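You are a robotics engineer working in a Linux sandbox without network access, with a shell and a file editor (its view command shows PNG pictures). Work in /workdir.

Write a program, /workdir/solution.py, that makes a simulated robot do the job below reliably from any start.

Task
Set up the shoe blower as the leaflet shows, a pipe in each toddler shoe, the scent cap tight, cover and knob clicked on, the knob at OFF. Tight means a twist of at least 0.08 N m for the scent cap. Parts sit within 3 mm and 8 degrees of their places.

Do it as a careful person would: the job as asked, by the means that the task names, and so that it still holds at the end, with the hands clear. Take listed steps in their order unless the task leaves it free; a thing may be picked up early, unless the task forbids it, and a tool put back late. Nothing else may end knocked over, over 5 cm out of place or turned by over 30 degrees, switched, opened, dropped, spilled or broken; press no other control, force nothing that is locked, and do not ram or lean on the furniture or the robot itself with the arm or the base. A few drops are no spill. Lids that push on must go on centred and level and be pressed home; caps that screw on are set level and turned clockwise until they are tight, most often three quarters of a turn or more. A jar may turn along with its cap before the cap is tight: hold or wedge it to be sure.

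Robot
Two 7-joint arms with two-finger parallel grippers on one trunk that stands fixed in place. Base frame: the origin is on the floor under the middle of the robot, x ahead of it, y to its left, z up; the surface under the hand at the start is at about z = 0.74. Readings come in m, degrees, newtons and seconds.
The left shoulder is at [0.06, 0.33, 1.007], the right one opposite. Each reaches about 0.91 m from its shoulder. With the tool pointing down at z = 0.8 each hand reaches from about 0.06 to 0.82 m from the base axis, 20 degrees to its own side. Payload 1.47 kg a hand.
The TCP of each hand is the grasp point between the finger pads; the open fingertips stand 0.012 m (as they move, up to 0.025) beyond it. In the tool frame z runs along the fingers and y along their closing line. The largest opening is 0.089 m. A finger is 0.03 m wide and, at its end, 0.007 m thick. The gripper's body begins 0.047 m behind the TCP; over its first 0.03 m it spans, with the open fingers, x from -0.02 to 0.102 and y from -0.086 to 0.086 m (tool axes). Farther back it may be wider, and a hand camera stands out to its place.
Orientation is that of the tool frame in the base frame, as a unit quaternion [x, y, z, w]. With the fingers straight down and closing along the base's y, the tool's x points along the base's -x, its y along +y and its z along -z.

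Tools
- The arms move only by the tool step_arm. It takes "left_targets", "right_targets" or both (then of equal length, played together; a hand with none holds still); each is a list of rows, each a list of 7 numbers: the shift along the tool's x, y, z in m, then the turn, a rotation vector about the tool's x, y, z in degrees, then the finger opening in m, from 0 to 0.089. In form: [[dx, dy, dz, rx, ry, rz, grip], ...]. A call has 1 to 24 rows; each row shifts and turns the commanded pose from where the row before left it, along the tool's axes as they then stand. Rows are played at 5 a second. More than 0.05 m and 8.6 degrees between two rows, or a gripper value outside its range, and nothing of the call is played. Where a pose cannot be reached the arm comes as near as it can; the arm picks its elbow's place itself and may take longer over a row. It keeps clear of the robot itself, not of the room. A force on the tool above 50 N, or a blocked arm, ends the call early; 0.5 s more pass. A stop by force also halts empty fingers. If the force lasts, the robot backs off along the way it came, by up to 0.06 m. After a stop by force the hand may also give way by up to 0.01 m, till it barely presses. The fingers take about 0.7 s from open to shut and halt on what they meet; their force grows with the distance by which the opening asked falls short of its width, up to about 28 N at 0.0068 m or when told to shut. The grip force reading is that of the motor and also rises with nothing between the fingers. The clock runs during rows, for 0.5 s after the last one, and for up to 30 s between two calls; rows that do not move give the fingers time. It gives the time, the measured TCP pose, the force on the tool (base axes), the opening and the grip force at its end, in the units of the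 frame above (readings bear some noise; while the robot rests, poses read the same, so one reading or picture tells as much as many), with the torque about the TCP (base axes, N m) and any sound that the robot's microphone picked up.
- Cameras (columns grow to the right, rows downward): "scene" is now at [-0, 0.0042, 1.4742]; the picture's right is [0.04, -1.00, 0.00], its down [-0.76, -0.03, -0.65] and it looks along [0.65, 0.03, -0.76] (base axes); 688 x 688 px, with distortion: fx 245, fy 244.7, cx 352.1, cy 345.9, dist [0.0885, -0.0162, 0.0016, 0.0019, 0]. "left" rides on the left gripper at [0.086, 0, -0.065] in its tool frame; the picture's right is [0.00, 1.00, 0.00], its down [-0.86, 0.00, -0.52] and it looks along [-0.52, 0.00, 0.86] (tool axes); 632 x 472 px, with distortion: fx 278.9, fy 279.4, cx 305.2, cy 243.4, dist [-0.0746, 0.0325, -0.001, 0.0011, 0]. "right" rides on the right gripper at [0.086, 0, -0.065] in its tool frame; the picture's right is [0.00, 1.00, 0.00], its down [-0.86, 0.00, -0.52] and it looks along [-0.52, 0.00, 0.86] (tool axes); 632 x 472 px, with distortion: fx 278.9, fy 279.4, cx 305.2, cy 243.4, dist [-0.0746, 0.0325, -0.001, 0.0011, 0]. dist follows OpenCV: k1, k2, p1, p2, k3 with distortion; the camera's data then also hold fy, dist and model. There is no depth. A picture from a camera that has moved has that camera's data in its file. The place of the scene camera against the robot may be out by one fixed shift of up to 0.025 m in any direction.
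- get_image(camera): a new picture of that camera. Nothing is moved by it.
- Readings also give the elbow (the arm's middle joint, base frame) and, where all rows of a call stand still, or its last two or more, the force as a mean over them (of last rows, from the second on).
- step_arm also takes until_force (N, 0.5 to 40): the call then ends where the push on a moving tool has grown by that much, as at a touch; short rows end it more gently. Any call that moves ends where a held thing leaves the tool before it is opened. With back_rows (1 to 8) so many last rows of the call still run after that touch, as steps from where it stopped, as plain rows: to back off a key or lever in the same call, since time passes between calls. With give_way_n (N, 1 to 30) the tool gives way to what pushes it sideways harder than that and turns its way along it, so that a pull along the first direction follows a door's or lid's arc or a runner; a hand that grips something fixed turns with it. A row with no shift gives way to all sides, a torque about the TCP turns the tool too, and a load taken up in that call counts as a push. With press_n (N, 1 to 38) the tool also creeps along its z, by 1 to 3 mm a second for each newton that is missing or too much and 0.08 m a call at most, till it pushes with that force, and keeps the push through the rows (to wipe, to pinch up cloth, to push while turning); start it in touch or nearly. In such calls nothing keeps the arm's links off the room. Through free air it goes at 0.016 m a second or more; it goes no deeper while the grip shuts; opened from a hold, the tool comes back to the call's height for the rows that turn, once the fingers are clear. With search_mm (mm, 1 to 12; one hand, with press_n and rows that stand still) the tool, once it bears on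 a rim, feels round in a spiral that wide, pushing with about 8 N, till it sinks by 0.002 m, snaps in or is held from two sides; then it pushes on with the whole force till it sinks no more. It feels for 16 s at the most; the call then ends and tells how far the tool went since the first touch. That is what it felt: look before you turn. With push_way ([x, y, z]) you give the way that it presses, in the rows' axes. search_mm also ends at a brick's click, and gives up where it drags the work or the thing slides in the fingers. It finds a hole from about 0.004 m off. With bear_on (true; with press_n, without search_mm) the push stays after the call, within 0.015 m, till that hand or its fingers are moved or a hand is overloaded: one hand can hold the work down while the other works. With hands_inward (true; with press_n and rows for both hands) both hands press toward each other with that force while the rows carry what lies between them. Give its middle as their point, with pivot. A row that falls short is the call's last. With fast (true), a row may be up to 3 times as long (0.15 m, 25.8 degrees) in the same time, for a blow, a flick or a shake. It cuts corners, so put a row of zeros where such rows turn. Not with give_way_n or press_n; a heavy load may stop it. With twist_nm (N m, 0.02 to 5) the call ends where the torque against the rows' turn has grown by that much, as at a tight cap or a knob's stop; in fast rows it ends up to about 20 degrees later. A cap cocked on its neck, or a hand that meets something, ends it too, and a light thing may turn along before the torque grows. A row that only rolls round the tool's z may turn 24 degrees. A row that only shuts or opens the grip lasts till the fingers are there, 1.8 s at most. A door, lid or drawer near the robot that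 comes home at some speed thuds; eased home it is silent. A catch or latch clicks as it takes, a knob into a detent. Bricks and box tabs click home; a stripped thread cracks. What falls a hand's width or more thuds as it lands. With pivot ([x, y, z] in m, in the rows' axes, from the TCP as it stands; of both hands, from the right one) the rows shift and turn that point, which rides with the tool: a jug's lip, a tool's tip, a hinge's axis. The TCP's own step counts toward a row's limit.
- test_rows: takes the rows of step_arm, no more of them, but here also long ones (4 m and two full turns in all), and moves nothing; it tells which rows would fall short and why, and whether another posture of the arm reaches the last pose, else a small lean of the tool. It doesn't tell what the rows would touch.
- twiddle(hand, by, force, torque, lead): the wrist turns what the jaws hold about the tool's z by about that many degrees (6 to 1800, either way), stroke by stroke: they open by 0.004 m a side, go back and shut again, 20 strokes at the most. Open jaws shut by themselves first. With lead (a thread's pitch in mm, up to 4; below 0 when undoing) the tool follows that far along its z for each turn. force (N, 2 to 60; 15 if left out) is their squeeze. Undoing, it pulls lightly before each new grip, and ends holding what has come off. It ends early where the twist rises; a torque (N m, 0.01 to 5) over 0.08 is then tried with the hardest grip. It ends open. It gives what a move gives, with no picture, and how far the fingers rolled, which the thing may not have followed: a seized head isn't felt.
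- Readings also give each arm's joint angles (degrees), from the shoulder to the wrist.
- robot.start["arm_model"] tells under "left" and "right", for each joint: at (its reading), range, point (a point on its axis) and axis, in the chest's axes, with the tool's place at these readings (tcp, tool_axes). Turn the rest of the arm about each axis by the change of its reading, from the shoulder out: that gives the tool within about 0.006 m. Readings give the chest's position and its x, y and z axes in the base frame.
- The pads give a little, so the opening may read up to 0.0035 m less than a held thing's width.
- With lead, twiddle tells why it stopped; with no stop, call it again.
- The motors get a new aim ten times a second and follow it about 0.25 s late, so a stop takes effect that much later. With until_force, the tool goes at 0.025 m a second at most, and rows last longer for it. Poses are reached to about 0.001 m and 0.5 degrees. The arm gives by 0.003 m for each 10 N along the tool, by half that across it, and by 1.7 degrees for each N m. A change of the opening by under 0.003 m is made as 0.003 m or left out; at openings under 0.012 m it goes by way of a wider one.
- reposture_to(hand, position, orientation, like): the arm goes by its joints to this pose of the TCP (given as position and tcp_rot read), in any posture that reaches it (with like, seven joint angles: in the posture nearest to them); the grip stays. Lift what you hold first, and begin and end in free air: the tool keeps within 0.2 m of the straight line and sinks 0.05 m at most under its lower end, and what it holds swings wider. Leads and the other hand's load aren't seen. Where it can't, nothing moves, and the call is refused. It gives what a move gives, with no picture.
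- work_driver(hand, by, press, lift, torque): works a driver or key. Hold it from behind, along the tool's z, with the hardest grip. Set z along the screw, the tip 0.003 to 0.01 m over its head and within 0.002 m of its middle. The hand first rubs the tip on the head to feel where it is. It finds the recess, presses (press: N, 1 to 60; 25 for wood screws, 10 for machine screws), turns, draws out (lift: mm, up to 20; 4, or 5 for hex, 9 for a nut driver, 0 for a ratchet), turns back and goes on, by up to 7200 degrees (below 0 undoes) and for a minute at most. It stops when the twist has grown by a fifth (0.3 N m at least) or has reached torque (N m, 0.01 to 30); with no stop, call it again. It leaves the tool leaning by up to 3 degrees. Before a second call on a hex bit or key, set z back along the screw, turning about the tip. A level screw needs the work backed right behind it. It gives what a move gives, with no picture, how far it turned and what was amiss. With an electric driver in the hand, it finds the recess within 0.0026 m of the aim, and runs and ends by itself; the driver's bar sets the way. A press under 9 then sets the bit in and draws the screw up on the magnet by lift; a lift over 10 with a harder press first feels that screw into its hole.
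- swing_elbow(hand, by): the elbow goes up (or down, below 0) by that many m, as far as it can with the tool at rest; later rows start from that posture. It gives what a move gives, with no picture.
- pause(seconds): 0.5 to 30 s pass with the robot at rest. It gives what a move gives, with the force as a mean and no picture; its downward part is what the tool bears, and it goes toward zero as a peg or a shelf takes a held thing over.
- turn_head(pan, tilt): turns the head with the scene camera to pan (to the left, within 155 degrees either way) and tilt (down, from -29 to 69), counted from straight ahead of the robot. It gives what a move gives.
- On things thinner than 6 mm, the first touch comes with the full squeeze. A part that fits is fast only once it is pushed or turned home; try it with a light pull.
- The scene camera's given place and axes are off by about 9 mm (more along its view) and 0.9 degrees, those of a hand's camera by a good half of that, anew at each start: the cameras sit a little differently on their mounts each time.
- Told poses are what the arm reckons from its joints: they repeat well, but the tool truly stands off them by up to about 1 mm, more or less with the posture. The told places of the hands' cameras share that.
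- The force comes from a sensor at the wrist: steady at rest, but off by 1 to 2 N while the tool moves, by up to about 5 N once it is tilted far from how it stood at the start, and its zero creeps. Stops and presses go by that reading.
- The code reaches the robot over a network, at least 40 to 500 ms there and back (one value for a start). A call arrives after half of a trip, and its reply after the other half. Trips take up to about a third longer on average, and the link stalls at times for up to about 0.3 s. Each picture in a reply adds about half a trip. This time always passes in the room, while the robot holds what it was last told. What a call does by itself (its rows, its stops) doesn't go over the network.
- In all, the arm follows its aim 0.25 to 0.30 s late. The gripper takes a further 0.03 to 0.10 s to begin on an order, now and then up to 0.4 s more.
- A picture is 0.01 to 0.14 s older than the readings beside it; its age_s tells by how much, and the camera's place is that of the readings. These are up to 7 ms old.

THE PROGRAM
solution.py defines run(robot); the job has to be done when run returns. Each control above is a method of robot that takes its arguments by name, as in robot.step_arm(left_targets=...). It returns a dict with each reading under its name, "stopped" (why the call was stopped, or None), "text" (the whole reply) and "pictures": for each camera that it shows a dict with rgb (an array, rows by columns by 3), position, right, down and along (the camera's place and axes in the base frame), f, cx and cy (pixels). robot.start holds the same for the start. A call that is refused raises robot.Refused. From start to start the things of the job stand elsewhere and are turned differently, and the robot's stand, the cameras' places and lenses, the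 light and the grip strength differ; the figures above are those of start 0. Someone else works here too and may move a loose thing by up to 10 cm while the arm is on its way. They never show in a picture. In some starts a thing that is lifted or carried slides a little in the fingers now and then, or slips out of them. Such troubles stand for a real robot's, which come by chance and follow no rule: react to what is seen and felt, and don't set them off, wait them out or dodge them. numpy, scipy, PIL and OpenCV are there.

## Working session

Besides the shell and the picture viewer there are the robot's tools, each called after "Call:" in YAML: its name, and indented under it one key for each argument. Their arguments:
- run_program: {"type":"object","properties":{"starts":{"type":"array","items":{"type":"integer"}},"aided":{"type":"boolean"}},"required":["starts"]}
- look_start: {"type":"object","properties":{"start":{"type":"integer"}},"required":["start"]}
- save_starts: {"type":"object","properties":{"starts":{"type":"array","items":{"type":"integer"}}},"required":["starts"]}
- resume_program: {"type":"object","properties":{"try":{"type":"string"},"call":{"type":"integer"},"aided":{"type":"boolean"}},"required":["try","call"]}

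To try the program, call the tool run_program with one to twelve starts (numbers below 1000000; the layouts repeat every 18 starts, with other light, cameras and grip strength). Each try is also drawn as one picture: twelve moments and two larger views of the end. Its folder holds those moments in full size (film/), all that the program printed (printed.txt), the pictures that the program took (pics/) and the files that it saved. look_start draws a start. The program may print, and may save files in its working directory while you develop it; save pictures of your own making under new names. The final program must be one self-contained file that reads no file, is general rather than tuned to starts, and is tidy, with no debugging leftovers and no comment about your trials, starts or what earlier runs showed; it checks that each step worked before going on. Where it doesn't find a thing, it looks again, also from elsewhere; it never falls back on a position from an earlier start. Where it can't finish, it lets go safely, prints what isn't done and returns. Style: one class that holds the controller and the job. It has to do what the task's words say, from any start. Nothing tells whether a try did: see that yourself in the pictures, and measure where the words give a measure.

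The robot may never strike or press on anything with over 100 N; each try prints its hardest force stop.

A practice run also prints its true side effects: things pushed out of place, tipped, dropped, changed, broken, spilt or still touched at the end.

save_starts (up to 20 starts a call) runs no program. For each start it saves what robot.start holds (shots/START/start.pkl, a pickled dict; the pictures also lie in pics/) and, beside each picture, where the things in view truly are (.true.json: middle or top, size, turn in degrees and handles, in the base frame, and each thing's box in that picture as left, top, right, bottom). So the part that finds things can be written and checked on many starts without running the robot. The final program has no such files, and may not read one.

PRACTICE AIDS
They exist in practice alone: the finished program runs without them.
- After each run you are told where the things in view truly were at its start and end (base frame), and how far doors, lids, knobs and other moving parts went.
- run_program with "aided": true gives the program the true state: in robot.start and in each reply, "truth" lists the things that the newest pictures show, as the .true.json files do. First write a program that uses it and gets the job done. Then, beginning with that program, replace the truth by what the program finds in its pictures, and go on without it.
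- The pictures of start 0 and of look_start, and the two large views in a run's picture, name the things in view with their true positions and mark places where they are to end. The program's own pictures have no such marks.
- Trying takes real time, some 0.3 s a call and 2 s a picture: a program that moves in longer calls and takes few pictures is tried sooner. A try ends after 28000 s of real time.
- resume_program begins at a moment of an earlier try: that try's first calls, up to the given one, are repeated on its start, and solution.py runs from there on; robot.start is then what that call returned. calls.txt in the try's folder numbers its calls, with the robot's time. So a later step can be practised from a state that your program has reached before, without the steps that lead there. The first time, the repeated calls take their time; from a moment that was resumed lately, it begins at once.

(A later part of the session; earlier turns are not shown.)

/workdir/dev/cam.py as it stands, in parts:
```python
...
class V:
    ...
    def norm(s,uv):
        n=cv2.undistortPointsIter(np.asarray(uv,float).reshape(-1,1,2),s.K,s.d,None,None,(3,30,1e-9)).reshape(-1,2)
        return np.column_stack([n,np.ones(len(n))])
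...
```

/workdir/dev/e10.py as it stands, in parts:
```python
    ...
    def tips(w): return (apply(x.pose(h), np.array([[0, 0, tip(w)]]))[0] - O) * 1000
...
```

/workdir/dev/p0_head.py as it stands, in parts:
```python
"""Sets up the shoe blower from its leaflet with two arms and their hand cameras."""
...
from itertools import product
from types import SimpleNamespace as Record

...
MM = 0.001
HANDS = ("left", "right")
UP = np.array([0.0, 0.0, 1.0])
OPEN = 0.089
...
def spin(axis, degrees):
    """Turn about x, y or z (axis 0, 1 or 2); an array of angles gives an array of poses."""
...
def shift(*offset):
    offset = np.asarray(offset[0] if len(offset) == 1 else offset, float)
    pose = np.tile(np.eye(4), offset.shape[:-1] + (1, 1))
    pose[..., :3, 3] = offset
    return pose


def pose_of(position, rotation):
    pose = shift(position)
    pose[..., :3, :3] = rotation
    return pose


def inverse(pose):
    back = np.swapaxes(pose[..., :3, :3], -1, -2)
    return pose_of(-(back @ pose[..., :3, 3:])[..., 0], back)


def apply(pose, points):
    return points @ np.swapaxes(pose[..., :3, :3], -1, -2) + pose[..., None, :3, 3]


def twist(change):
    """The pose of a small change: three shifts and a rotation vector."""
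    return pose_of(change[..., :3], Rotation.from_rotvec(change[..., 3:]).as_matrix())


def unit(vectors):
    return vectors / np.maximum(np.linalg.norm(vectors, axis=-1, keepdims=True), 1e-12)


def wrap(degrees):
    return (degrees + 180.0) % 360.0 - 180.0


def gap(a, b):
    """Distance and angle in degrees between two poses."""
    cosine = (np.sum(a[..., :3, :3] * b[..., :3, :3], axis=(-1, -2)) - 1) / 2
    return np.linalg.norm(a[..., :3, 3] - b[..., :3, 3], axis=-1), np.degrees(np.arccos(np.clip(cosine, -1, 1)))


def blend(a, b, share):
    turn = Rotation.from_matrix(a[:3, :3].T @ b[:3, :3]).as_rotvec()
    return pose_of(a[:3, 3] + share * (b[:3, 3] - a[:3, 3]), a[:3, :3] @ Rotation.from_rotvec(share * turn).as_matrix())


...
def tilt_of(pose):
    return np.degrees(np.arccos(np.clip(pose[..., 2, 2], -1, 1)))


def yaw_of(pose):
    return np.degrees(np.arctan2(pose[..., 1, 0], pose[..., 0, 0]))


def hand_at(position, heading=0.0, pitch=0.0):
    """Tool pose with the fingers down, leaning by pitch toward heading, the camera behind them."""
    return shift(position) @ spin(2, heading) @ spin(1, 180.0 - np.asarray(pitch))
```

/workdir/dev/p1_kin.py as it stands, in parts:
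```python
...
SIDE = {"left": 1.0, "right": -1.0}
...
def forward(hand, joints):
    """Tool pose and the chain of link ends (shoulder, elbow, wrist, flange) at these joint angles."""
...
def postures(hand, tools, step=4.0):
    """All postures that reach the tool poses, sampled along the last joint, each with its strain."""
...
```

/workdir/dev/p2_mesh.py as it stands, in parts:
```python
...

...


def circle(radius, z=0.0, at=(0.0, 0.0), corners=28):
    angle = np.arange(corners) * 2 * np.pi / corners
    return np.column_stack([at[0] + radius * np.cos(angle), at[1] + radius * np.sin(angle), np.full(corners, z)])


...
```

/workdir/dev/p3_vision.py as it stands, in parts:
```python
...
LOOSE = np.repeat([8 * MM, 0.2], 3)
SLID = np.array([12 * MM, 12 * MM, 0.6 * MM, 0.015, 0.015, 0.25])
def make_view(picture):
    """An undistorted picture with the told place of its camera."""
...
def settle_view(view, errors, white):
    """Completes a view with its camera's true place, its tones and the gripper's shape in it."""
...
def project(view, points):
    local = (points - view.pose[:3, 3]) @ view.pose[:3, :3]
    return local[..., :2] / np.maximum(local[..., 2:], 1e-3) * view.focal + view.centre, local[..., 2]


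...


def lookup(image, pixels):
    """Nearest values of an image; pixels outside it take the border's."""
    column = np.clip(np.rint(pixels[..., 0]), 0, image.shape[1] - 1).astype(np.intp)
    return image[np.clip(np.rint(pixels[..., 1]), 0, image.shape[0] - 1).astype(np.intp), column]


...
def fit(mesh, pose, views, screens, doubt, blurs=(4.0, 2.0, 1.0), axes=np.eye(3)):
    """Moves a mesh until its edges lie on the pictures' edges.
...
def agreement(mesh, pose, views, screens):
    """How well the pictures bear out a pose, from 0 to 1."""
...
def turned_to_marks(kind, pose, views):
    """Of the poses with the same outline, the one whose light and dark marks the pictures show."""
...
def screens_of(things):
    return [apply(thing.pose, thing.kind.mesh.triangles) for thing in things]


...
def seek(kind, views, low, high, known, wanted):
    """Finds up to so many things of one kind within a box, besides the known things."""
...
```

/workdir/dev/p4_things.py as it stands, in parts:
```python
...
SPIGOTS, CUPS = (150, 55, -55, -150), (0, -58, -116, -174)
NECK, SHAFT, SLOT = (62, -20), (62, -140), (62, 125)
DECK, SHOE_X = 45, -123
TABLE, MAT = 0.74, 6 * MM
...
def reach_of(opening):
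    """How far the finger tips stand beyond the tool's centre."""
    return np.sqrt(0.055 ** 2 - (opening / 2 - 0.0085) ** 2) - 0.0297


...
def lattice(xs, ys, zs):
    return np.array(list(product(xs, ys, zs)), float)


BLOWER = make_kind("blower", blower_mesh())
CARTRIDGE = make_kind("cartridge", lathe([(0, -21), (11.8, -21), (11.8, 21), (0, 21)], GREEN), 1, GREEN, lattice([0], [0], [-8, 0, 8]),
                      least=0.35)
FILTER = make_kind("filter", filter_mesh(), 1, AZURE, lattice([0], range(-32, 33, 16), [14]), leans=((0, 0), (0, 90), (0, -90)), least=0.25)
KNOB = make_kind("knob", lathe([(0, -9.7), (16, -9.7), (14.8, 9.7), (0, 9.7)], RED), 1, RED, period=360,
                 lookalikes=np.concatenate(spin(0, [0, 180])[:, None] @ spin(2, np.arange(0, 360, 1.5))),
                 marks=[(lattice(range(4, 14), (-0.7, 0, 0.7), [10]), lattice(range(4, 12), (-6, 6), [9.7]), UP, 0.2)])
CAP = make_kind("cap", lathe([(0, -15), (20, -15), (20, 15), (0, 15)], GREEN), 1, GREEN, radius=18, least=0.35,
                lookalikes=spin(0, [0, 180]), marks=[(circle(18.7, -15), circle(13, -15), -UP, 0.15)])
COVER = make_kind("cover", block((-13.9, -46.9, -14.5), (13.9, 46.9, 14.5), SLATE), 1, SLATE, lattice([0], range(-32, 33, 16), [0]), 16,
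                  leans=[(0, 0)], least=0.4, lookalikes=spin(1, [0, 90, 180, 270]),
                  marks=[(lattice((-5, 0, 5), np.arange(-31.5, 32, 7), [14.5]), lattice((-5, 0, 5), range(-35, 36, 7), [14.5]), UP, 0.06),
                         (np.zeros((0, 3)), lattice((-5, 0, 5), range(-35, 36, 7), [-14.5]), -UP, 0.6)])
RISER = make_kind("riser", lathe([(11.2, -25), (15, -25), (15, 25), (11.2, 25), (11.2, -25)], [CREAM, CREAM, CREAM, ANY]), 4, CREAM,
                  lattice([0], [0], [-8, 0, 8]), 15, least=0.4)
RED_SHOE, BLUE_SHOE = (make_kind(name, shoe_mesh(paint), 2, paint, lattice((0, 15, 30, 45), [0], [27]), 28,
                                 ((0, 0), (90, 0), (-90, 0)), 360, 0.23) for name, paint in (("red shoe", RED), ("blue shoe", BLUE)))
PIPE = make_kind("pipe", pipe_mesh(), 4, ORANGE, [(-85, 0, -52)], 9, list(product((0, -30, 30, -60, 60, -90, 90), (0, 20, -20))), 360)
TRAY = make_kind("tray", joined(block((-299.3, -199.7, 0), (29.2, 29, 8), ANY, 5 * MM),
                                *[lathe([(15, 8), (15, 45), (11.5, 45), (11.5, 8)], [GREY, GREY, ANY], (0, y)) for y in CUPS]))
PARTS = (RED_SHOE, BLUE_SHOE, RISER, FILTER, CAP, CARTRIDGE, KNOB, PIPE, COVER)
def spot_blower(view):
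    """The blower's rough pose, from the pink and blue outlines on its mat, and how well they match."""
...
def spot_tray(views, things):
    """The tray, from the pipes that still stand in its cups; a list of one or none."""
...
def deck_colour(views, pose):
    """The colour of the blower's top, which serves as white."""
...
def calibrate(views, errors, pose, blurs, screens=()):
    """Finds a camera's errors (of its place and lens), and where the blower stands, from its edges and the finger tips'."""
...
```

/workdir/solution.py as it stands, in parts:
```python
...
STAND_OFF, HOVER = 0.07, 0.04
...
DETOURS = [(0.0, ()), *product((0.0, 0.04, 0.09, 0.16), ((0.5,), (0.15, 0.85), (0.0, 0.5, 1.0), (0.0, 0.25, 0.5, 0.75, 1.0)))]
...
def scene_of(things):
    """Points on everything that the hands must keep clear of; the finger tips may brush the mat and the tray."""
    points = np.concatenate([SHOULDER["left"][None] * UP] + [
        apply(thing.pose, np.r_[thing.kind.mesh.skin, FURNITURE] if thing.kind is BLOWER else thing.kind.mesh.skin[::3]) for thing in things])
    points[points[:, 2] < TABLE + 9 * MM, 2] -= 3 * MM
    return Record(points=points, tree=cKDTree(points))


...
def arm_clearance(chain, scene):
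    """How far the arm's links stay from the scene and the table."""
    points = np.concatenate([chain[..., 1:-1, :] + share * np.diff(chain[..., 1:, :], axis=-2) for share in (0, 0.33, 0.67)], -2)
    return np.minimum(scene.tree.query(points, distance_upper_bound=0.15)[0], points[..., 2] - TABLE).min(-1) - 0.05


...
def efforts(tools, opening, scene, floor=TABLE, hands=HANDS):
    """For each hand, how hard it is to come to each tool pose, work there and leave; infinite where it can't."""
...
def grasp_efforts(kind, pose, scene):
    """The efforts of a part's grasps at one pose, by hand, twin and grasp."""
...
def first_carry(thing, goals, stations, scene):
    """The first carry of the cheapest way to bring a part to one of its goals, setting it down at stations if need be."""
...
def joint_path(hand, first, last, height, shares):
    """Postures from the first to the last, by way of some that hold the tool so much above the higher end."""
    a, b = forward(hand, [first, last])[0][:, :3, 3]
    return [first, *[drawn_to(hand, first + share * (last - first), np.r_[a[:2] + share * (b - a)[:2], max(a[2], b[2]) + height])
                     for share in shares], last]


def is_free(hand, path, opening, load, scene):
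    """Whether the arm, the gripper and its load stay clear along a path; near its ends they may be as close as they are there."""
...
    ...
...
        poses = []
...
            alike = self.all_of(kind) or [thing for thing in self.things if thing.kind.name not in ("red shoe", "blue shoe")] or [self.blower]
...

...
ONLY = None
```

Create /workdir/dev/p6_job.py:
```python


# ---------------------------------------------------------------- the job

CAMERA_AT, CAMERA_ALONG = np.array([0.086, 0.0, -0.0645]), np.array([-0.5165, 0.0, 0.8563])
CRUISE = TABLE + 0.105
PARKING = {hand: hand_at((0.38, 0.42 * SIDE[hand], 1.03), -45 * SIDE[hand]) for hand in HANDS}
# Camera places (x, y, height, heading, pitch) and the zones that they show, all counted from the blower.
SURVEY = {"left": ((-0.21, 0.02, 0.25, 0, 12), (-0.31, 0.22, 0.32, 35, 0), (-0.06, 0.17, 0.29, 85, 0), (-0.10, 0.44, 0.32, -65, 0)),
          "right": ((-0.21, -0.16, 0.25, 55, 12), (-0.33, -0.34, 0.32, -20, 0), (-0.12, -0.17, 0.28, -85, 0), (-0.06, -0.56, 0.29, 80, 0))}
ZONES, ZONE_SIZE = np.array([(-0.02, 0.39, 0.0), (-0.12, -0.38, 0.0)]), np.array([0.34, 0.22, 0.0])
NEAR = np.array([1.5 * MM, 1.5 * MM, 0.8 * MM, 0.025, 0.025, 0.04])
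STEADY = np.array([MM, MM, MM, 0.002, 0.002, 0.002])
HELD = np.array([0.8 * MM, 0.4 * MM, 0.8 * MM, 0.01, 0.025, 0.015])
SLIPPED = np.array([6 * MM, 0.8 * MM, 6 * MM, 0.02, 0.2, 0.03])


def make_seat(kind, at, z, depth=0.0, snug=0.0, turn=0.0, settling=np.eye(4)):
    """A part's place on the blower: how deep it goes in, how much of that takes a push, and how it moves after that."""
    local = shift(np.multiply((*at, z), MM)) @ spin(2, turn)
    return Record(kind=kind, local=local, rest=local @ settling, depth=depth * MM, snug=snug * MM, flaw=0.0, part=None, done=False)


def leaflet_order():
    droop = shift(0, 0, -0.05) @ spin(1, -5.5) @ shift(0, 0, 0.05)
    return [make_seat(CARTRIDGE, NECK, 66.5, 25, 19), make_seat(FILTER, SLOT, 67.4, 27, 19), make_seat(KNOB, SHAFT, 55.2, 10.5, 2),
            make_seat(CAP, NECK, 82, 3.7, settling=shift(0, 0, -6 * MM)), make_seat(COVER, SLOT, 79.5, 7, 3),
            *[make_seat(RISER, (0, y), 70, 19.7) for y in SPIGOTS],
            *[make_seat(RED_SHOE if y > 0 else BLUE_SHOE, (SHOE_X, y), 6, turn=180) for y in sorted(SPIGOTS, key=abs, reverse=True)],
            *[make_seat(PIPE, (0, y), 120, 16.5, settling=droop) for y in SPIGOTS]]


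class ShoeBlowerJob:
    """Moves the arms, keeps track of the things and sets the blower up. A step that goes wrong raises RuntimeError."""

    def __init__(self, robot):
        self.robot, self.state = robot, robot.start
        self.grip = dict.fromkeys(HANDS, OPEN)
        self.errors = {camera: np.zeros(10) for camera in ("scene", *HANDS)}
        self.white = dict.fromkeys(self.errors, (200, 197, 180))
        self.seats, self.things, self.views = leaflet_order(), [], []
        self.blower = self.load = self.last_seen = None
        self.busy = set(HANDS)

    # ------------------------------------------------------------ moving

    def tool(self, hand):
        return pose_of(self.state[hand + "_position"], Rotation.from_quat(self.state[hand + "_tcp_rot"]).as_matrix())

    def force(self, hand):
        return np.array(self.state[hand + "_wrist_force"])

    def scene(self, but=None):
        return scene_of([thing for thing in self.things if thing is not but and not (self.load and thing is self.load.thing)])

    def step(self, hand, changes, **options):
        """Plays changes of the tool's pose, and tells why they were stopped, if they were."""
        turns = Rotation.from_matrix(changes[:, :3, :3]).as_rotvec(degrees=True)
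        rows = np.c_[changes[:, :3, 3], turns, np.full(len(changes), self.grip[hand])].tolist()
        for first in range(0, len(rows), 24):
            try:
                self.state = self.robot.step_arm(**{hand + "_targets": rows[first:first + 24]}, **options)
            except self.robot.Refused as refusal:
                raise RuntimeError(f"a move was refused ({refusal})") from refusal
            self.check_load()
            if self.state["stopped"]:
                break
        return self.state["stopped"]

    def stay(self, hand, rows, **options):
        return self.step(hand, shift(np.zeros((rows, 3))), **options)

    def set_grip(self, hand, opening):
        if self.grip[hand] != opening:
            self.grip[hand] = opening
            self.stay(hand, 1)

    def check_load(self):
        if self.load and self.state[self.load.hand + "_gripper_width"] < 0.5 * self.load.grasp.width:
            self.last_seen = self.tool(self.load.hand)[:3, 3]
            self.forget(self.load.thing)
            self.load = None
            raise RuntimeError("it slipped out of the fingers")

    def glide(self, hand, goal, stride=0.035, touch=None):
        """Moves in a straight line; with touch, only until the tool feels so many newtons. Tells whether it did."""
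        start = self.tool(hand)
        distance, angle = gap(start, goal)
        poses = np.array([blend(start, goal, share) for share in np.linspace(0, 1, int(max(distance / stride, angle / 7)) + 2)])
        stopped = self.step(hand, inverse(poses[:-1]) @ poses[1:], **({"until_force": touch} if touch else {}))
        if stopped and not touch:
            raise RuntimeError(stopped)
        return bool(stopped)

    def settle(self, hand, goal):
        """Moves in a straight line and makes up for what the arm falls short by."""
        for _ in range(3):
            distance, angle = gap(self.tool(hand), goal)
            if distance < 0.4 * MM and angle < 0.4:
                return
            self.glide(hand, goal)
        if gap(self.tool(hand), goal)[0] > 2.5 * MM:
            raise RuntimeError("the arm doesn't get there")

    def press(self, hand, newtons, rows=6, **options):
        down = (-UP @ self.tool(hand)[:3, :3]).tolist()
        return self.stay(hand, rows, press_n=newtons, push_way=down, **(options or {"give_way_n": 1}))

    def ease(self, hand, idle):
        """Takes back a push until the force reads as it did in free air."""
        for _ in range(4):
            push = self.force(hand) - idle
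            if np.linalg.norm(push) < 2:
                return
            if push[2] > 8:
                self.press(hand, push[2] / 3)
            else:
                self.step(hand, shift([np.clip(push, -8, 8) @ self.tool(hand)[:3, :3] * 0.7 * MM]))

    def load_points(self):
        return apply(self.load.hold, self.load.thing.kind.mesh.skin[::12]) if self.load else np.zeros((0, 3))

    def aloft(self, hand, pose):
        """The pose raised until the fingers and their load pass over loose things, as far as the arm reaches."""
        lowest = apply(pose, np.r_[self.load_points(), [[0, 0, 0.025]]])[:, 2].min()
        poses = shift(np.outer(np.linspace(max(CRUISE - lowest, 0), 0, 6), UP)) @ pose
        return poses[np.argmax(np.isfinite(postures(hand, poses)[1].min(1)))]

    def travel(self, hand, goal):
        """Brings a hand to a pose from above, with the other hand out of its way."""
        for other in self.busy - {hand}:
            self.park(other)
        self.busy.add(hand)
        top = self.aloft(hand, goal)
        self.swing(hand, top)
        return top

    def park(self, hand):
        self.swing(hand, PARKING[hand])
        self.busy.discard(hand)

    def swing(self, hand, goal):
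        """Rises, then goes by the joints along a path that is free."""
        rise = self.aloft(hand, self.tool(hand))
        if gap(rise, self.tool(hand))[0] > 5 * MM:
            self.glide(hand, rise)
        scene, (joints, strain) = self.scene(), postures(hand, goal, 2.0)
        strain = strain + np.abs(joints - self.state[hand + "_joint angles"]).sum(1) / 300
        strain[np.isfinite(strain)] += 10 * (arm_clearance(forward(hand, joints[np.isfinite(strain)])[1], scene) < 0.012)
        opening = np.clip(self.state[hand + "_gripper_width"], 0, OPEN)
        for index, detour in product([index for index in np.argsort(strain)[:12:4] if np.isfinite(strain[index])], DETOURS):
            path = joint_path(hand, np.array(self.state[hand + "_joint angles"]), joints[index], *detour)
            if is_free(hand, path, opening, self.load_points(), scene) and self.follow(hand, path[1:], goal):
                return
        raise RuntimeError("no free way was found")

    def follow(self, hand, path, goal):
        """Goes through postures, the last of which reaches the goal; tells whether the robot accepted them."""
        for joints, pose in zip(path, [*forward(hand, path)[0][:-1], goal]):
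            try:
                self.state = self.robot.reposture_to(hand=hand, position=pose[:3, 3].tolist(), like=joints.tolist(),
                                                     orientation=Rotation.from_matrix(pose[:3, :3]).as_quat().tolist())
            except self.robot.Refused:
                return False
            self.check_load()
            if self.state["stopped"]:
                raise RuntimeError(self.state["stopped"])
        return True

    # ------------------------------------------------------------ looking

    def view_of(self, camera, picture):
        hand, view = camera if camera in HANDS else HANDS[0], make_view(picture)
        view.tool, view.opening = self.tool(hand), self.state[hand + "_gripper_width"]
        return settle_view(view, self.errors[camera], self.white[camera])

    def snap(self, camera):
        self.state = self.robot.pause(seconds=0.5)
        self.check_load()
        return self.view_of(camera, self.robot.get_image(camera=camera)["pictures"][camera])

    def snap_from(self, hand, pose):
        if gap(self.travel(hand, pose), pose)[0] > MM:
            self.glide(hand, pose)
        return self.snap(hand)

    def look(self, point, earlier, distance):
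        """A picture of a point from a side that the earlier ones don't show, or None if the hands can't get one."""
        heading, pitch = np.array(list(product(range(0, 360, 20), (-12, 0, 14)))).T
        tools = hand_at(point, heading, pitch) @ shift(-CAMERA_AT - distance * CAMERA_ALONG)
        scene, ways = self.scene(), -tools[:, :3, :3] @ CAMERA_ALONG
        sight = scene.tree.query(point + ways[:, None] * np.arange(0.04, distance, 0.008)[:, None], distance_upper_bound=0.04)[0]
        cost = 2 * np.exp(-np.square(sight / 0.012)).sum(1) + (pitch < 0)
        for view in earlier:
            cost += 8 * np.exp(-np.sum((ways - unit(view.pose[:3, 3] - point)) ** 2, 1) / 0.6) * shows(view, point)
        cost = cost + [efforts(tools, self.grip[hand], scene, TABLE + 0.07, [hand])[0] + 2 * (hand not in self.busy)
                       + gap(tools, self.tool(hand))[1] / 120 for hand in HANDS]
        for side, index in zip(*np.unravel_index(np.argsort(cost, None)[:4], cost.shape)):
            if np.isfinite(cost[side, index]):
                with suppress(RuntimeError):
                    return self.snap_from(HANDS[side], tools[index])
        return None

    def screens(self, but=None):
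        return screens_of([thing for thing in self.things if thing is not but])

    def anchor(self, view, point, screens):
        """Makes up for a posture's own small error by the blower's edges around a point, and returns the change."""
        seen = fit(around(BLOWER.mesh, apply(inverse(self.blower.pose), point[None]), 0.09), self.blower.pose, [view], screens,
                   STEADY, (3.0, 1.5, 1.0))
        change = self.blower.pose @ inverse(seen)
        view.pose, view.tool, view.hand = change @ view.pose, change @ view.tool, apply(change, view.hand)
        return change

    def blower_views(self):
        """Ever more pictures that may show the blower."""
        for camera, picture in self.robot.start["pictures"].items():
            if camera in HANDS:
                yield self.view_of(camera, picture)
        for hand in HANDS:
            self.park(hand)
        yield self.snap("scene")
        for hand, heading in product(HANDS, (0, 35, -35)):
            with suppress(RuntimeError):
                yield self.snap_from(hand, hand_at((0.42, 0.18 * SIDE[hand], 1.08), heading))

    def find_blower(self):
        for view in self.blower_views():
            match, pose = spot_blower(view)
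            if match > 0.45:
                self.blower = Record(kind=BLOWER, pose=pose)
                self.things.append(self.blower)
                return
        raise RuntimeError("the blower wasn't found")

    def survey(self):
        """Looks at the blower and at both sides of it, which also calibrates the hands' cameras."""
        poses = []
        for hand, places in SURVEY.items():
            views, errors, pose = [], self.errors[hand], None
            for *position, heading, pitch in places:
                with suppress(RuntimeError):
                    views.append(self.snap_from(hand, self.blower.pose @ hand_at(position, heading, pitch) @ shift(-CAMERA_AT)))
                    if pose is None:
                        match, pose = spot_blower(views[0])
                        pose = pose if match > 0.35 else self.blower.pose
                    errors, pose = calibrate(views, errors, pose, (12, 8, 5.5, 4, 2.5, 1.5))
                    self.white[hand] = deck_colour(views, pose)
                    views = [settle_view(view, errors, self.white[hand]) for view in views]
            if len(views) < 2:
                raise RuntimeError(f"the {hand} hand can't get a look at the blower")
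            self.errors[hand], pose = calibrate(views, errors, pose, (2.5, 1.5, 1, 1))
            self.views += [settle_view(view, self.errors[hand], self.white[hand]) for view in views]
            poses.append(pose)
        self.blower.pose = blend(*poses, 0.5)
        for seat in self.seats:
            seat.pose = self.blower.pose @ seat.local
        for kind in PARTS:
            self.find(kind, apply(self.blower.pose, ZONES), ZONE_SIZE, 0.07)
        self.things += spot_tray(self.views, self.things)
        for kind in PARTS:
            alike = self.all_of(kind) or [thing for thing in self.things if thing.kind in PARTS[2:]] or [self.blower]
            self.search(kind, np.median([thing.pose[:3, 3] for thing in alike], 0))

    def all_of(self, kind):
        return [thing for thing in self.things if thing.kind is kind]

    def find(self, kind, spots, size, height):
        """Adds the missing things of a kind that the fresh pictures show around these spots."""
        missing, found = kind.count - len(self.all_of(kind)), []
        for spot in spots:
            views = [view for view in self.views if shows(view, spot)][-6:]
            if len(views) > 1 and missing:
                found += seek(kind, views, spot - size, spot + size + height * UP, self.things, missing)
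        self.things += sorted(found, key=lambda thing: -thing.score)[:missing]

    def search(self, kind, near):
        """Looks until all things of a kind are known: first around a point, then all over the table."""
        near = np.r_[near[:2], TABLE]
        spots = sorted(lattice((0.33, 0.57, 0.8), np.arange(-0.48, 0.6, 0.26), [TABLE]), key=lambda spot: np.linalg.norm(spot - near))
        for spot, looks in ((near, 6), *((spot, 3) for spot in spots)):
            for _ in range(looks):
                if len(self.all_of(kind)) == kind.count:
                    return
                view = self.look(spot + 0.02 * UP, self.views, 0.29)
                self.views = self.views[-9:] + [view] * (view is not None)
                if sum(shows(view, spot) for view in self.views) > 2:
                    self.find(kind, [spot], np.array([0.2, 0.2, 0]), 0.12)
        if len(self.all_of(kind)) < kind.count:
            raise RuntimeError(f"a {kind.name} wasn't found")

    def forget(self, thing):
        self.things, self.views = [other for other in self.things if other is not thing], []
        for seat in self.seats:
            if seat.part is thing:
                seat.part, seat.done = None, False

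    def best_fit(self, thing, views, doubts, axes=np.eye(3)):
        """A thing's pose in fresh pictures and its score; a wider doubt has to explain them clearly better."""
        mesh, screens, best = thing.kind.mesh, self.screens(thing), (0.0, thing.pose)
        for doubt, blurs in zip(doubts, ((4.0, 2.0, 1.2), (14.0, 9.0, 5.0, 3.0, 1.5, 1.2))):
            pose = fit(mesh, thing.pose, views, screens, doubt, blurs, axes)
            score = agreement(mesh, pose, views, screens)
            if score > 1.12 * best[0]:
                best = (score, pose)
        return best

    def relocate(self, thing, views, doubts):
        """Fits a thing anew; one that the pictures don't bear out is forgotten."""
        score, thing.pose = self.best_fit(thing, views, doubts)
        if score < 0.6 * thing.kind.least:
            self.last_seen = thing.pose[:3, 3]
            self.forget(thing)
            raise RuntimeError("it isn't where it was")

    # ------------------------------------------------------------ carrying

    def stations(self, thing):
        """Poses in which a part can be set down for a new grasp."""
        scene, front = self.scene(thing), apply(self.blower.pose, np.array([[-0.3, 0.0, 0.0]]))[0] * (1, 0, 1)
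        spots = front + lattice((0, -0.04, -0.08), np.arange(-0.2, 0.21, 0.04), [0])
        room = np.minimum(scene.tree.query(spots)[0], np.linalg.norm(thing.kind.hull, axis=1).max() / 2 + 0.05)
        poses = [shift(spots[np.argmax(room - 0.1 * np.linalg.norm(spots - front, axis=1))]) @ stance for stance in thing.kind.stances]
        stations = [Record(pose=pose, depth=0.0, snug=0.0, flaw=0.0) for pose in poses]
        if thing.kind is PIPE:
            stations += [Record(pose=seat.pose @ spin(2, turn), depth=seat.depth, snug=0.0, flaw=0.0)
                         for seat in self.seats if seat.kind is PIPE and not seat.done for turn in (0, 45, -45, 90, -90)]
        skin = thing.kind.mesh.skin[::4]
        skin = skin[skin[:, 0] < -0.03] if thing.kind is PIPE else skin
        return [station for station in stations if scene.tree.query(apply(station.pose, skin), distance_upper_bound=0.01)[0].min() > 3 * MM]

    def goals(self, seat):
        """The seat; the cover may also be laid on leaning away from the leaflet."""
        lean = shift(0, 0, -0.0145) @ spin(1, -3.5) @ shift(0, 0, 0.0145)
        return [seat] + [Record(**{**vars(seat), "pose": seat.pose @ lean, "flaw": 1.0})] * (seat.kind is COVER)

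    def plan(self, seat):
        taken = [other.part for other in self.seats if other.done]
        parts = [seat.part] if seat.part else [thing for thing in self.all_of(seat.kind) if not any(thing is part for part in taken)]
        carry = min((first_carry(part, self.goals(seat), self.stations(part), self.scene(part)) for part in parts), key=lambda carry: carry.cost)
        if not np.isfinite(carry.cost):
            raise RuntimeError("no grasp brings it to its place")
        return carry

    def reach_for(self, carry):
        """Brings the open fingers round a part, fitting it anew on the way."""
        hand, thing, grasp = carry.hand, carry.thing, carry.grasp
        thing.pose, views = carry.start, []
        self.travel(hand, thing.pose @ grasp.pose @ shift(0, 0, -STAND_OFF))
        self.set_grip(hand, grasp.opening)
        for back in (STAND_OFF, 0.035, None):
            views = views[-1:] + [self.snap(hand)]
            self.relocate(thing, views, (NEAR, SLID))
            distance, angle = gap(thing.pose, carry.start)
            if distance > 5 * MM or angle > 8:
                self.views = []
                raise RuntimeError("it has moved")
            if back:
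                self.settle(hand, thing.pose @ grasp.pose @ shift(0, 0, -back))
        self.views, aim, idle = [], thing.pose @ grasp.pose, self.force(hand)
        if self.glide(hand, aim, 4 * MM, touch=4):
            self.ease(hand, idle)
            if gap(self.tool(hand), aim)[0] > 4 * MM:
                self.withdraw(hand)
                raise RuntimeError("the fingers met something")

    def take(self, carry):
        """Shuts the fingers on a part."""
        hand, thing, grasp = carry.hand, carry.thing, carry.grasp
        self.set_grip(hand, 0.0)
        self.stay(hand, 1)
        if abs(self.state[hand + "_gripper_width"] - grasp.width + MM) > 3.5 * MM + 0.1 * grasp.width:
            self.set_grip(hand, grasp.opening)
            self.withdraw(hand)
            raise RuntimeError("the fingers didn't close on it as they should")
        self.load = Record(hand=hand, thing=thing, grasp=grasp, hold=inverse(self.tool(hand)) @ thing.pose, start=thing.pose)

    def lift(self):
        """Lifts the held part; one that stands in a seat is set straight first."""
        load = self.load
        for seat in self.seats:
            if seat.kind is PIPE is load.thing.kind and gap(seat.pose, load.start)[0] < 0.012:
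                self.glide(load.hand, seat.pose @ spin(2, yaw_of(inverse(seat.pose) @ load.start)) @ inverse(load.hold))
        self.glide(load.hand, shift(0, 0, 0.025) @ self.tool(load.hand), 6 * MM)
        self.glide(load.hand, shift(0, 0, 0.035) @ self.tool(load.hand))

    def take_aim(self, place):
        """Sees how the part lies in the fingers; returns the change from the arm's own reckoning to the blower's."""
        load = self.load
        view, thing = self.snap(load.hand), load.thing
        thing.pose = view.tool @ load.hold
        score, thing.pose = self.best_fit(thing, [view], (HELD, SLIPPED), view.tool[:3, :3])
        if thing.kind is KNOB:
            thing.pose = turned_to_marks(KNOB, thing.pose, [view])
        load.hold = inverse(view.tool) @ thing.pose
        return self.anchor(view, place.pose[:3, 3], self.screens(self.blower)) if hasattr(place, "kind") or place.depth else np.eye(4)

    def easiest_end(self, places):
        """The place, and the part's pose there, that suits the present hold best."""
        load = self.load
        ends = np.array([place.pose for place in places])[:, None] @ load.thing.kind.twins
        effort = efforts(np.concatenate(ends) @ inverse(load.hold), load.grasp.opening, self.scene(), hands=[load.hand])[0]
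        if not np.isfinite(effort.min()):
            raise RuntimeError("it can't be put down as it is held")
        place, twin = np.unravel_index(effort.argmin(), ends.shape[:2])
        return places[place], ends[place, twin]

    def hover(self, place, end):
        """Brings the held part just above a place, and returns the tool's pose that puts it there."""
        load = self.load
        for _ in range(3):
            planned = end @ inverse(load.hold)
            self.travel(load.hand, shift(0, 0, HOVER) @ planned)
            aim = planned
            for height in (HOVER, place.depth + 5 * MM):
                self.settle(load.hand, shift(0, 0, height) @ aim)
                aim = inverse(self.take_aim(place)) @ end @ inverse(load.hold)
                distance, angle = gap(end @ inverse(load.hold), planned)
                if distance > 4 * MM or angle > 5:
                    break
            else:
                self.settle(load.hand, shift(0, 0, place.depth + 3 * MM) @ aim)
                return aim
            place, end = self.easiest_end([place])
        raise RuntimeError("it keeps sliding in the fingers")

    def put(self, place, end):
        """Sets the held part down or into a seat; the fingers stay shut."""
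        hand = self.load.hand
        aim = self.hover(place, end)
        idle = self.force(hand)
        self.glide(hand, shift(0, 0, -5 * MM) @ aim, 2 * MM, touch=2.5)
        if place.depth:
            self.press(hand, 3)
            rim = aim[2, 3] + (place.depth + place.snug) / 2
            if self.tool(hand)[2, 3] > rim:
                self.press(hand, 8, search_mm=5)
                self.press(hand, 4)
            if self.tool(hand)[2, 3] > rim:
                self.ease(hand, idle)
                raise RuntimeError("it doesn't go in")
            self.push(hand, aim[2, 3], 36 if place.snug else 10)
        self.ease(hand, idle)
        self.load.thing.pose = self.tool(hand) @ self.load.hold

    def push(self, hand, level, most):
        """Pushes down ever harder until the tool has come to a level and sinks no more."""
        for newtons in np.minimum((7, 12, 18, 24, 30, 34, 36, 36), most):
            before = self.tool(hand)[2, 3]
            self.press(hand, float(newtons))
            height = self.tool(hand)[2, 3]
            if before - height < 0.3 * MM and (newtons == most or height < level + 0.5 * MM and newtons >= most / 2):
                return

    def release(self):
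        load, self.load = self.load, None
        self.set_grip(load.hand, load.grasp.opening)
        return load

    def withdraw(self, hand):
        self.glide(hand, self.tool(hand) @ shift(0, 0, -STAND_OFF), 0.02)

    def let_go(self):
        """Sets a held part down on the table, as well as its hold allows."""
        if self.load:
            hand, thing = self.load.hand, self.load.thing
            with suppress(RuntimeError):
                self.glide(hand, shift(0, 0, 0.03) @ self.tool(hand), 0.01)
                origin = Record(pose=self.load.start, depth=0.0, snug=0.0)
                self.put(*self.easiest_end([station for station in self.stations(thing) if not station.depth] or [origin]))
                self.withdraw(self.release().hand)
        if self.load:
            with suppress(RuntimeError):
                spot = self.stations(thing)[0].pose[:3, 3] if self.stations(thing) else self.load.start[:3, 3]
                self.travel(hand, pose_of(spot + 0.12 * UP, self.tool(hand)[:3, :3]))
            with suppress(RuntimeError):
                self.glide(hand, pose_of(np.r_[self.tool(hand)[:2, 3], TABLE], self.tool(hand)[:3, :3]), 4 * MM, touch=3)
                thing.pose = self.tool(hand) @ self.load.hold
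                self.withdraw(self.release().hand)

    # ------------------------------------------------------------ finishing a part

    def cap_strokes(self, cap, hand=None, grasp=None):
        """The longest clockwise stroke on the cap: a carry whose start is the stroke's, with its angle."""
        effort, best = grasp_efforts(CAP, cap.pose, self.scene(cap)), None
        for side, twin, index in np.argwhere(effort < 5):
            if hand and (HANDS[side], twin) != (hand, 0) or grasp and CAP.grasps[index] is not grasp:
                continue
            ahead = effort[side, (twin - np.arange(9)) % len(CAP.twins), index]
            steps = int(np.argmax(np.r_[ahead >= 5, True])) - 1
            cost = ahead[:steps + 1].mean() + CAP.grasps[index].flaw - steps
            if steps and (best is None or cost < best.cost):
                best = Record(cost=cost, thing=cap, hand=HANDS[side], grasp=CAP.grasps[index], start=cap.pose @ CAP.twins[twin], angle=15 * steps)
        return best

    def turn(self, hand, seat, angle, **options):
        """Turns the tool clockwise about a seat's axis, and tells why it was stopped, if it was."""
        tool, count = self.tool(hand), int(np.ceil(abs(angle) / 5))
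        row = twist(np.r_[0, 0, 0, -UP @ tool[:3, :3] * np.radians(angle) / count])
        return self.step(hand, np.tile(row, (count, 1, 1)), pivot=apply(inverse(tool), seat.pose[None, :3, 3])[0].tolist(), **options)

    def twist_cap(self, seat, angle):
        """Turns the held cap under a light push; tells whether it has become tight."""
        hand, idle = self.load.hand, self.load.idle
        self.press(hand, 4)
        stopped = self.turn(hand, seat, angle, press_n=4, push_way=(-UP @ self.tool(hand)[:3, :3]).tolist(), twist_nm=0.3)
        self.ease(hand, idle)
        seat.part.pose = pose_of(np.r_[seat.pose[:2, 3], (self.tool(hand) @ self.load.hold)[2, 3]], seat.part.pose[:3, :3])
        return "torque" in (stopped or "")

    def screw(self, seat):
        """Turns the cap stroke by stroke until it stops at the start of a fresh stroke too."""
        cap, stops = seat.part, 0
        stroke = self.cap_strokes(cap)
        if stroke is None:
            raise RuntimeError("no hand can turn it")
        hand = stroke.hand
        self.reach_for(stroke)
        for _ in range(int(900 / stroke.angle) + 3):
            idle = self.force(hand)
            self.take(stroke)
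            self.load.idle, first = idle, self.tool(hand)
            tight = self.twist_cap(seat, stroke.angle)
            turned = gap(first, self.tool(hand))[1]
            self.release()
            stops = stops + 1 if tight and turned < 20 else int(tight)
            if stops > 1:
                break
            self.turn(hand, seat, -turned)
            self.settle(hand, cap.pose @ stroke.grasp.pose)
        self.withdraw(hand)
        cap.tight = stops > 1

    def push_home(self, seat):
        """Presses a part that stands too high with the shut finger tips."""
        part = seat.part
        top = np.r_[seat.pose[:2, 3], apply(part.pose, part.kind.hull)[:, 2].max() + 2 * MM]
        heading, pitch = np.array(list(product(range(0, 360, 15), (-25, -12, 0, 12, 25)))).T
        tools = hand_at(top, heading, pitch) @ shift(0, 0, -reach_of(0.0))
        effort = efforts(tools, 0.0, self.scene(part)) + (pitch / 15) ** 2
        if not np.isfinite(effort.min()):
            raise RuntimeError("no hand can press it")
        side, index = np.unravel_index(effort.argmin(), effort.shape)
        hand = HANDS[side]
        self.travel(hand, shift(0, 0, HOVER) @ tools[index])
        self.set_grip(hand, 0.0)
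        self.settle(hand, shift(0, 0, 8 * MM) @ tools[index])
        idle = self.force(hand)
        self.glide(hand, shift(0, 0, -0.01) @ tools[index], 2 * MM, touch=2.5)
        self.push(hand, -np.inf, 36 if seat.snug else 10)
        self.ease(hand, idle)
        self.glide(hand, shift(0, 0, HOVER) @ self.tool(hand))
        self.set_grip(hand, OPEN / 2)
        return hand

    def examine(self, seat, views):
        """Sees from two sides how a part sits in its seat."""
        part, point = seat.part, apply(seat.part.pose, seat.kind.mesh.skin).mean(0)
        while len(views) < 2:
            views.append(self.look(point, views, 0.22))
            if views[-1] is None:
                raise RuntimeError("it can't be seen")
        for view in views:
            self.anchor(view, seat.pose[:3, 3], self.screens(self.blower))
        self.relocate(part, views, (NEAR * (1, 1, 3, 2, 2, 1), LOOSE))
        if seat.kind is KNOB:
            part.pose = turned_to_marks(KNOB, part.pose, views)

    def misfit(self, seat):
        """How far a seat's part stands off sideways, upward and in angle."""
        rests = self.blower.pose @ seat.rest @ seat.kind.twins
        distance, angle = gap(rests, seat.part.pose)
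        offset = seat.part.pose[:3, 3] - rests[0, :3, 3]
        lean = min(tilt_of(seat.part.pose), 180 - tilt_of(seat.part.pose))
        return np.linalg.norm(offset[:2]), offset[2], lean if len(seat.kind.twins) > 8 and angle.min() < 90 else angle.min()

    def is_in(self, seat):
        if seat.part is None or not seat.depth:
            return False
        sideways, height, angle = self.misfit(seat)
        return sideways < 5 * MM and angle < 8 and height < max(seat.depth, 8 * MM)

    def is_home(self, seat):
        sideways, height, angle = self.misfit(seat)
        play = 4 * MM if seat.kind is PIPE else 2 * MM
        return sideways < play and height < 1.5 * MM and angle < 5 and (seat.kind is not CAP or getattr(seat.part, "tight", False))

    # ------------------------------------------------------------ the order of work

    def carry(self, seat):
        """Carries a part one stage toward its seat; returns the hand if it has arrived."""
        carry = self.plan(seat)
        seat.part = carry.thing
        try:
            self.reach_for(carry)
            self.take(carry)
            self.lift()
            self.put(carry.place, carry.end)
        except RuntimeError:
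            carry.grasp.flaw += 1.5
            raise
        self.withdraw(self.release().hand)
        return carry.hand if hasattr(carry.place, "kind") else None

    def advance(self, seat):
        """Does the next thing that a seat needs, and checks what came of it."""
        self.search(seat.kind, seat.pose[:3, 3] if self.last_seen is None else self.last_seen)
        if self.is_in(seat) and seat.kind is CAP:
            self.screw(seat)
            hand = None
        elif self.is_in(seat) and self.misfit(seat)[1] >= 1.5 * MM:
            hand = self.push_home(seat)
        else:
            hand = self.carry(seat)
            if hand is None:
                return
        self.examine(seat, [self.snap(hand)] if hand else [])
        seat.done = self.is_home(seat)

    def fill(self, seat):
        for _ in range(12):
            try:
                self.advance(seat)
            except RuntimeError as trouble:
                print(f"{seat.kind.name}: {trouble}")
                self.let_go()
            if seat.done:
                return
        raise RuntimeError(f"the {seat.kind.name} didn't get to its place")

    def run(self):
        try:
            self.find_blower()
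            self.survey()
            for seat in self.seats:
                self.fill(seat)
        except RuntimeError as trouble:
            print(f"Stopped: {trouble}")
        finally:
            self.let_go()
            for hand in list(self.busy):
                with suppress(RuntimeError):
                    self.park(hand)
        missing = [seat.kind.name for seat in self.seats if not seat.done]
        print("Not done: " + ", ".join(missing) if missing else "The shoe blower is set up.")


def run(robot):
    ShoeBlowerJob(robot).run()
```

```text
New file created successfully at /workdir/dev/p6_job.py
```

```bash
cd /workdir && python3 - <<'EOF'
def sub(f,a,b):
    s=open(f).read(); assert s.count(a)==1,(f,a,s.count(a)); open(f,'w').write(s.replace(a,b))
sub('dev/p0_head.py','from itertools import product\n','from contextlib import suppress\nfrom itertools import product\n')
sub('dev/p2_mesh.py','def circle(','''def around(mesh, point, radius):
    """A mesh with only its edges near a point, and that point for its middle."""
    keep = np.linalg.norm(mesh.points - point, axis=1) < radius
    edges = {key: vars(mesh)[key][keep] for key in ("points", "tangents", "sides", "coats", "sharp", "length")}
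    return Record(**edges, triangles=mesh.triangles, skin=point)


def circle(''')
sub('dev/p3_vision.py','def lookup(','''def shows(view, point):
    """Whether a point lies well within a picture, and near enough."""
    pixel, depth = project(view, point)
    return bool(0.05 < depth < 0.5 and np.all(np.abs(pixel - view.centre) < 0.8 * view.centre))


def lookup(''')
sub('dev/p6_job.py','if thing.kind in PARTS[2:]]','if thing.kind.name not in ("red shoe", "blue shoe")]')
EOF
cat > dev/dbg.py <<'EOF'


# ================= dev only
import os, sys, time, pickle, traceback, resource
np.set_printoptions(precision=1, suppress=True, linewidth=200, sign=' ')
TRUTH = {'pipe': ('air pipe', spin(2, 90) @ shift(.041, 0, .031)), 'riser': ('riser tube', np.eye(4)), 'cartridge': ('scent cartridge', np.eye(4)),
         'cap': ('scent cap', np.eye(4)), 'filter': ('air filter', np.eye(4)), 'cover': ('filter cover', np.eye(4)), 'knob': ('timer knob', np.eye(4)),
         'red shoe': ('red toddler shoe', shift(0, 0, -.03)), 'blue shoe': ('blue toddler shoe', shift(0, 0, -.03))}
KIND = {k.name: k for k in (*PARTS, BLOWER, TRAY)}
def V(v): return '(' + ' '.join('%.1f' % x for x in v) + ')'
def desc(T):
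    z = T[:3, 2]; return 'l%d>%d h%d' % (180 - tilt_of(T), np.degrees(np.arctan2(z[1], z[0])), wrap(yaw_of(T) + 180))
class Spy:
    def __init__(s, robot, job): s.r, s.job, s.n, s.start, s.Refused, s.truth, s.pic = robot, job, 0, robot.start, robot.Refused, None, 0
    def __getattr__(s, name):
        def call(**kw):
            try: r = getattr(s.r, name)(**kw)
            except s.Refused as e: s.job.log('    REFUSED', name, str(e)[:150]); raise
            s.n += 1
            if name == 'get_image':
                s.truth = r.get('truth'); s.pic += 1; p = dict(r['pictures'][kw['camera']]); p['truth'] = s.truth
                p['rgb'] = cv2.imencode('.png', p['rgb'])[1]; p['snap'] = s.job.snapshot(); p['camera'] = kw['camera']
                pickle.dump(p, open('p%03d.pkl' % s.pic, 'wb'))
            elif name != 'pause':
                h = kw.get('hand') or ('left' if 'left_targets' in kw else 'right')
                o = {k: v for k, v in kw.items() if k in ('press_n', 'until_force', 'search_mm', 'twist_nm')}
                stop = (r['stopped'] or '').split('): ')[-1][:45]
                print(s.n, '%.0f' % r['time_s'], name[:4], h[0], o or '', V((np.array(r[h + '_position']) - s.job.origin()) * 1000), 'F', V(r[h + '_wrist_force']), 'M', r[h + '_torque'], 'w%.1f' % (r[h + '_gripper_width'] * 1000),
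                      np.round(r[h + '_joint angles']).astype(int).tolist() if name[0] == 'r' else '', stop, r.get('heard') or '', file=s.job.calls)
                if r.get('heard') or stop and 'asked' not in stop: s.job.log('    !', name[:4], o, stop, r.get('heard') or '')
            return r
        return call
class Dbg(ShoeBlowerJob):
    def __init__(s, robot):
        s.calls = open('moves.txt', 'w', buffering=1); super().__init__(robot); s.robot = Spy(robot, s)
    def origin(s): return s.blower.pose[:3, 3] if s.blower else np.zeros(3)
    def log(s, *a): print('%4d %3d' % (s.state['time_s'], s.robot.n), *a)
    def snapshot(s):
        L = s.load
        return dict(things=[(t.kind.name, t.pose) for t in s.things], errors=dict(s.errors), white=dict(s.white), state={k: v for k, v in s.state.items() if k not in ('pictures', 'arm_model', 'text', 'truth')},
                    load=L and dict(hand=L.hand, hold=L.hold, index=[t is L.thing for t in s.things].index(True)))
    def err(s, kind, pose):
        if kind.name not in TRUTH or not s.robot.truth: return ''
        name, T = TRUTH[kind.name]; c = apply(pose, inverse(T)[None, :3, 3])[0]; K = [k for k in s.robot.truth if k['name'] == name]
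        if not K: return 'T?'
        k = min(K, key=lambda k: np.linalg.norm(c - k['centre'])); t = tilt_of(pose)
        return 'T' + V((c - k['centre']) * 1000) + ' t%.0f/%d' % (min(t, 180 - t) if kind.name in ('riser', 'cartridge', 'filter') else t, k['tilt'])
    def survey(s):
        t = time.process_time(); super().survey()
        s.log('SURVEY', s.blower.pose[:3, 3] * 1000, '%.2f' % yaw_of(s.blower.pose), 'cpu%d' % (time.process_time() - t), ' '.join('%s%d' % (k.kind.name[:3], k.score * 100) for k in s.things[1:]))
    def search(s, kind, near):
        if len(s.all_of(kind)) < kind.count:
            s.log('  SEARCH', kind.name, V((near - s.origin()) * 1000)); super().search(kind, near); k = s.things[-1]
            s.log('  FOUND', V((k.pose[:3, 3] - s.origin()) * 1000), 't%d' % tilt_of(k.pose), '%.2f' % k.score, s.err(kind, k.pose), 'p%d' % s.robot.pic)
    def plan(s, seat):
        t = time.process_time(); c = super().plan(seat); g = c.grasp.pose
        s.log('PLAN', seat.kind.name, c.hand[0].upper(), '%.1f w%d' % (c.cost, c.grasp.width * 1000), V((c.start[:3, 3] - s.origin()) * 1000), desc(c.start @ g), '->',
              'seat' if hasattr(c.place, 'kind') else 'station', V((c.end[:3, 3] - s.origin()) * 1000), desc(c.end @ g), 'cpu%.0f' % (time.process_time() - t))
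        return c
    def best_fit(s, thing, views, doubts, axes=np.eye(3)):
        old = thing.pose; score, pose = super().best_fit(thing, views, doubts, axes)
        s.log('    fit', {id(HELD): 'held', id(NEAR): 'pick'}.get(id(doubts[0]), 'exam'), 'p%d %.2f' % (s.robot.pic, score), V((pose - old)[:3, 3] * 1000), '%.1f' % gap(old, pose)[1], s.err(thing.kind, pose))
        return score, pose
    def anchor(s, view, point, screens):
        c = super().anchor(view, point, screens); print('      anchor', V((apply(c, point[None])[0] - point) * 1000), file=s.calls); return c
    def hover(s, place, end):
        s.aim = super().hover(place, end); return s.aim
    def press(s, hand, newtons, rows=6, **o):
        r = super().press(hand, newtons, rows, **o)
        if 'search_mm' in o: s.log('    SPIRAL', [v for k, v in s.state.items() if 'first touch' in k])
        return r
    def put(s, place, end):
        super().put(place, end); s.log('  put', V((s.tool(s.load.hand) - s.aim)[:3, 3] * 1000), '%.1f' % gap(s.tool(s.load.hand), s.aim)[1])
    def twist_cap(s, seat, angle):
        a = s.tool(s.load.hand); r = super().twist_cap(seat, angle)
        s.log('    twist', s.load.hand[0], desc(a), '%d/%d' % (gap(a, s.tool(s.load.hand))[1], angle), 'z%.1f' % ((seat.part.pose[2, 3] - TABLE) * 1000), r); return r
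    def push_home(s, seat): s.log('PUSH', seat.kind.name); return super().push_home(seat)
    def is_home(s, seat):
        r = super().is_home(seat); a, b, c = s.misfit(seat); s.log('  HOME' if r else '  NOTHOME', seat.kind.name, '%.1f %.1f %.1f' % (a * 1000, b * 1000, c)); return r
def run(robot):
    sys.stdout = open('log.txt', 'w', buffering=1); job = Dbg(robot)
    if ONLY: job.seats = [job.seats[i] for i in ONLY]
    try: job.run()
    except Exception: traceback.print_exc(file=sys.stdout)
    job.log('END cpu %d mem %d' % (time.process_time(), resource.getrusage(resource.RUSAGE_SELF).ru_maxrss / 1024))
EOF
cat > dev/mk.sh <<'EOF'
#!/bin/bash
# mk.sh final | mk.sh dbg [seat indices as python list]
cd /workdir/dev; P="p0_head.py p1_kin.py p2_mesh.py p3_vision.py p4_things.py p5_plan.py p6_job.py"
if [ "$1" = final ]; then cat $P > ../solution.py; else (cat $P dbg.py; echo "ONLY = ${2:-None}") > ../solution.py; fi
cd ..; python3 -c "import solution" && wc -l solution.py
EOF
chmod +x dev/mk.sh; dev/mk.sh dbg; env | grep -i thread; df -h /workdir | tail -1
```

```text
1686 solution.py
/dev/vda        252G  2.1G   80G   3% /
```

```bash
cd /workdir
ls -la solution.py
```

```text
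-rw-r--r-- 1 agent agent 93944 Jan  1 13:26 solution.py
```

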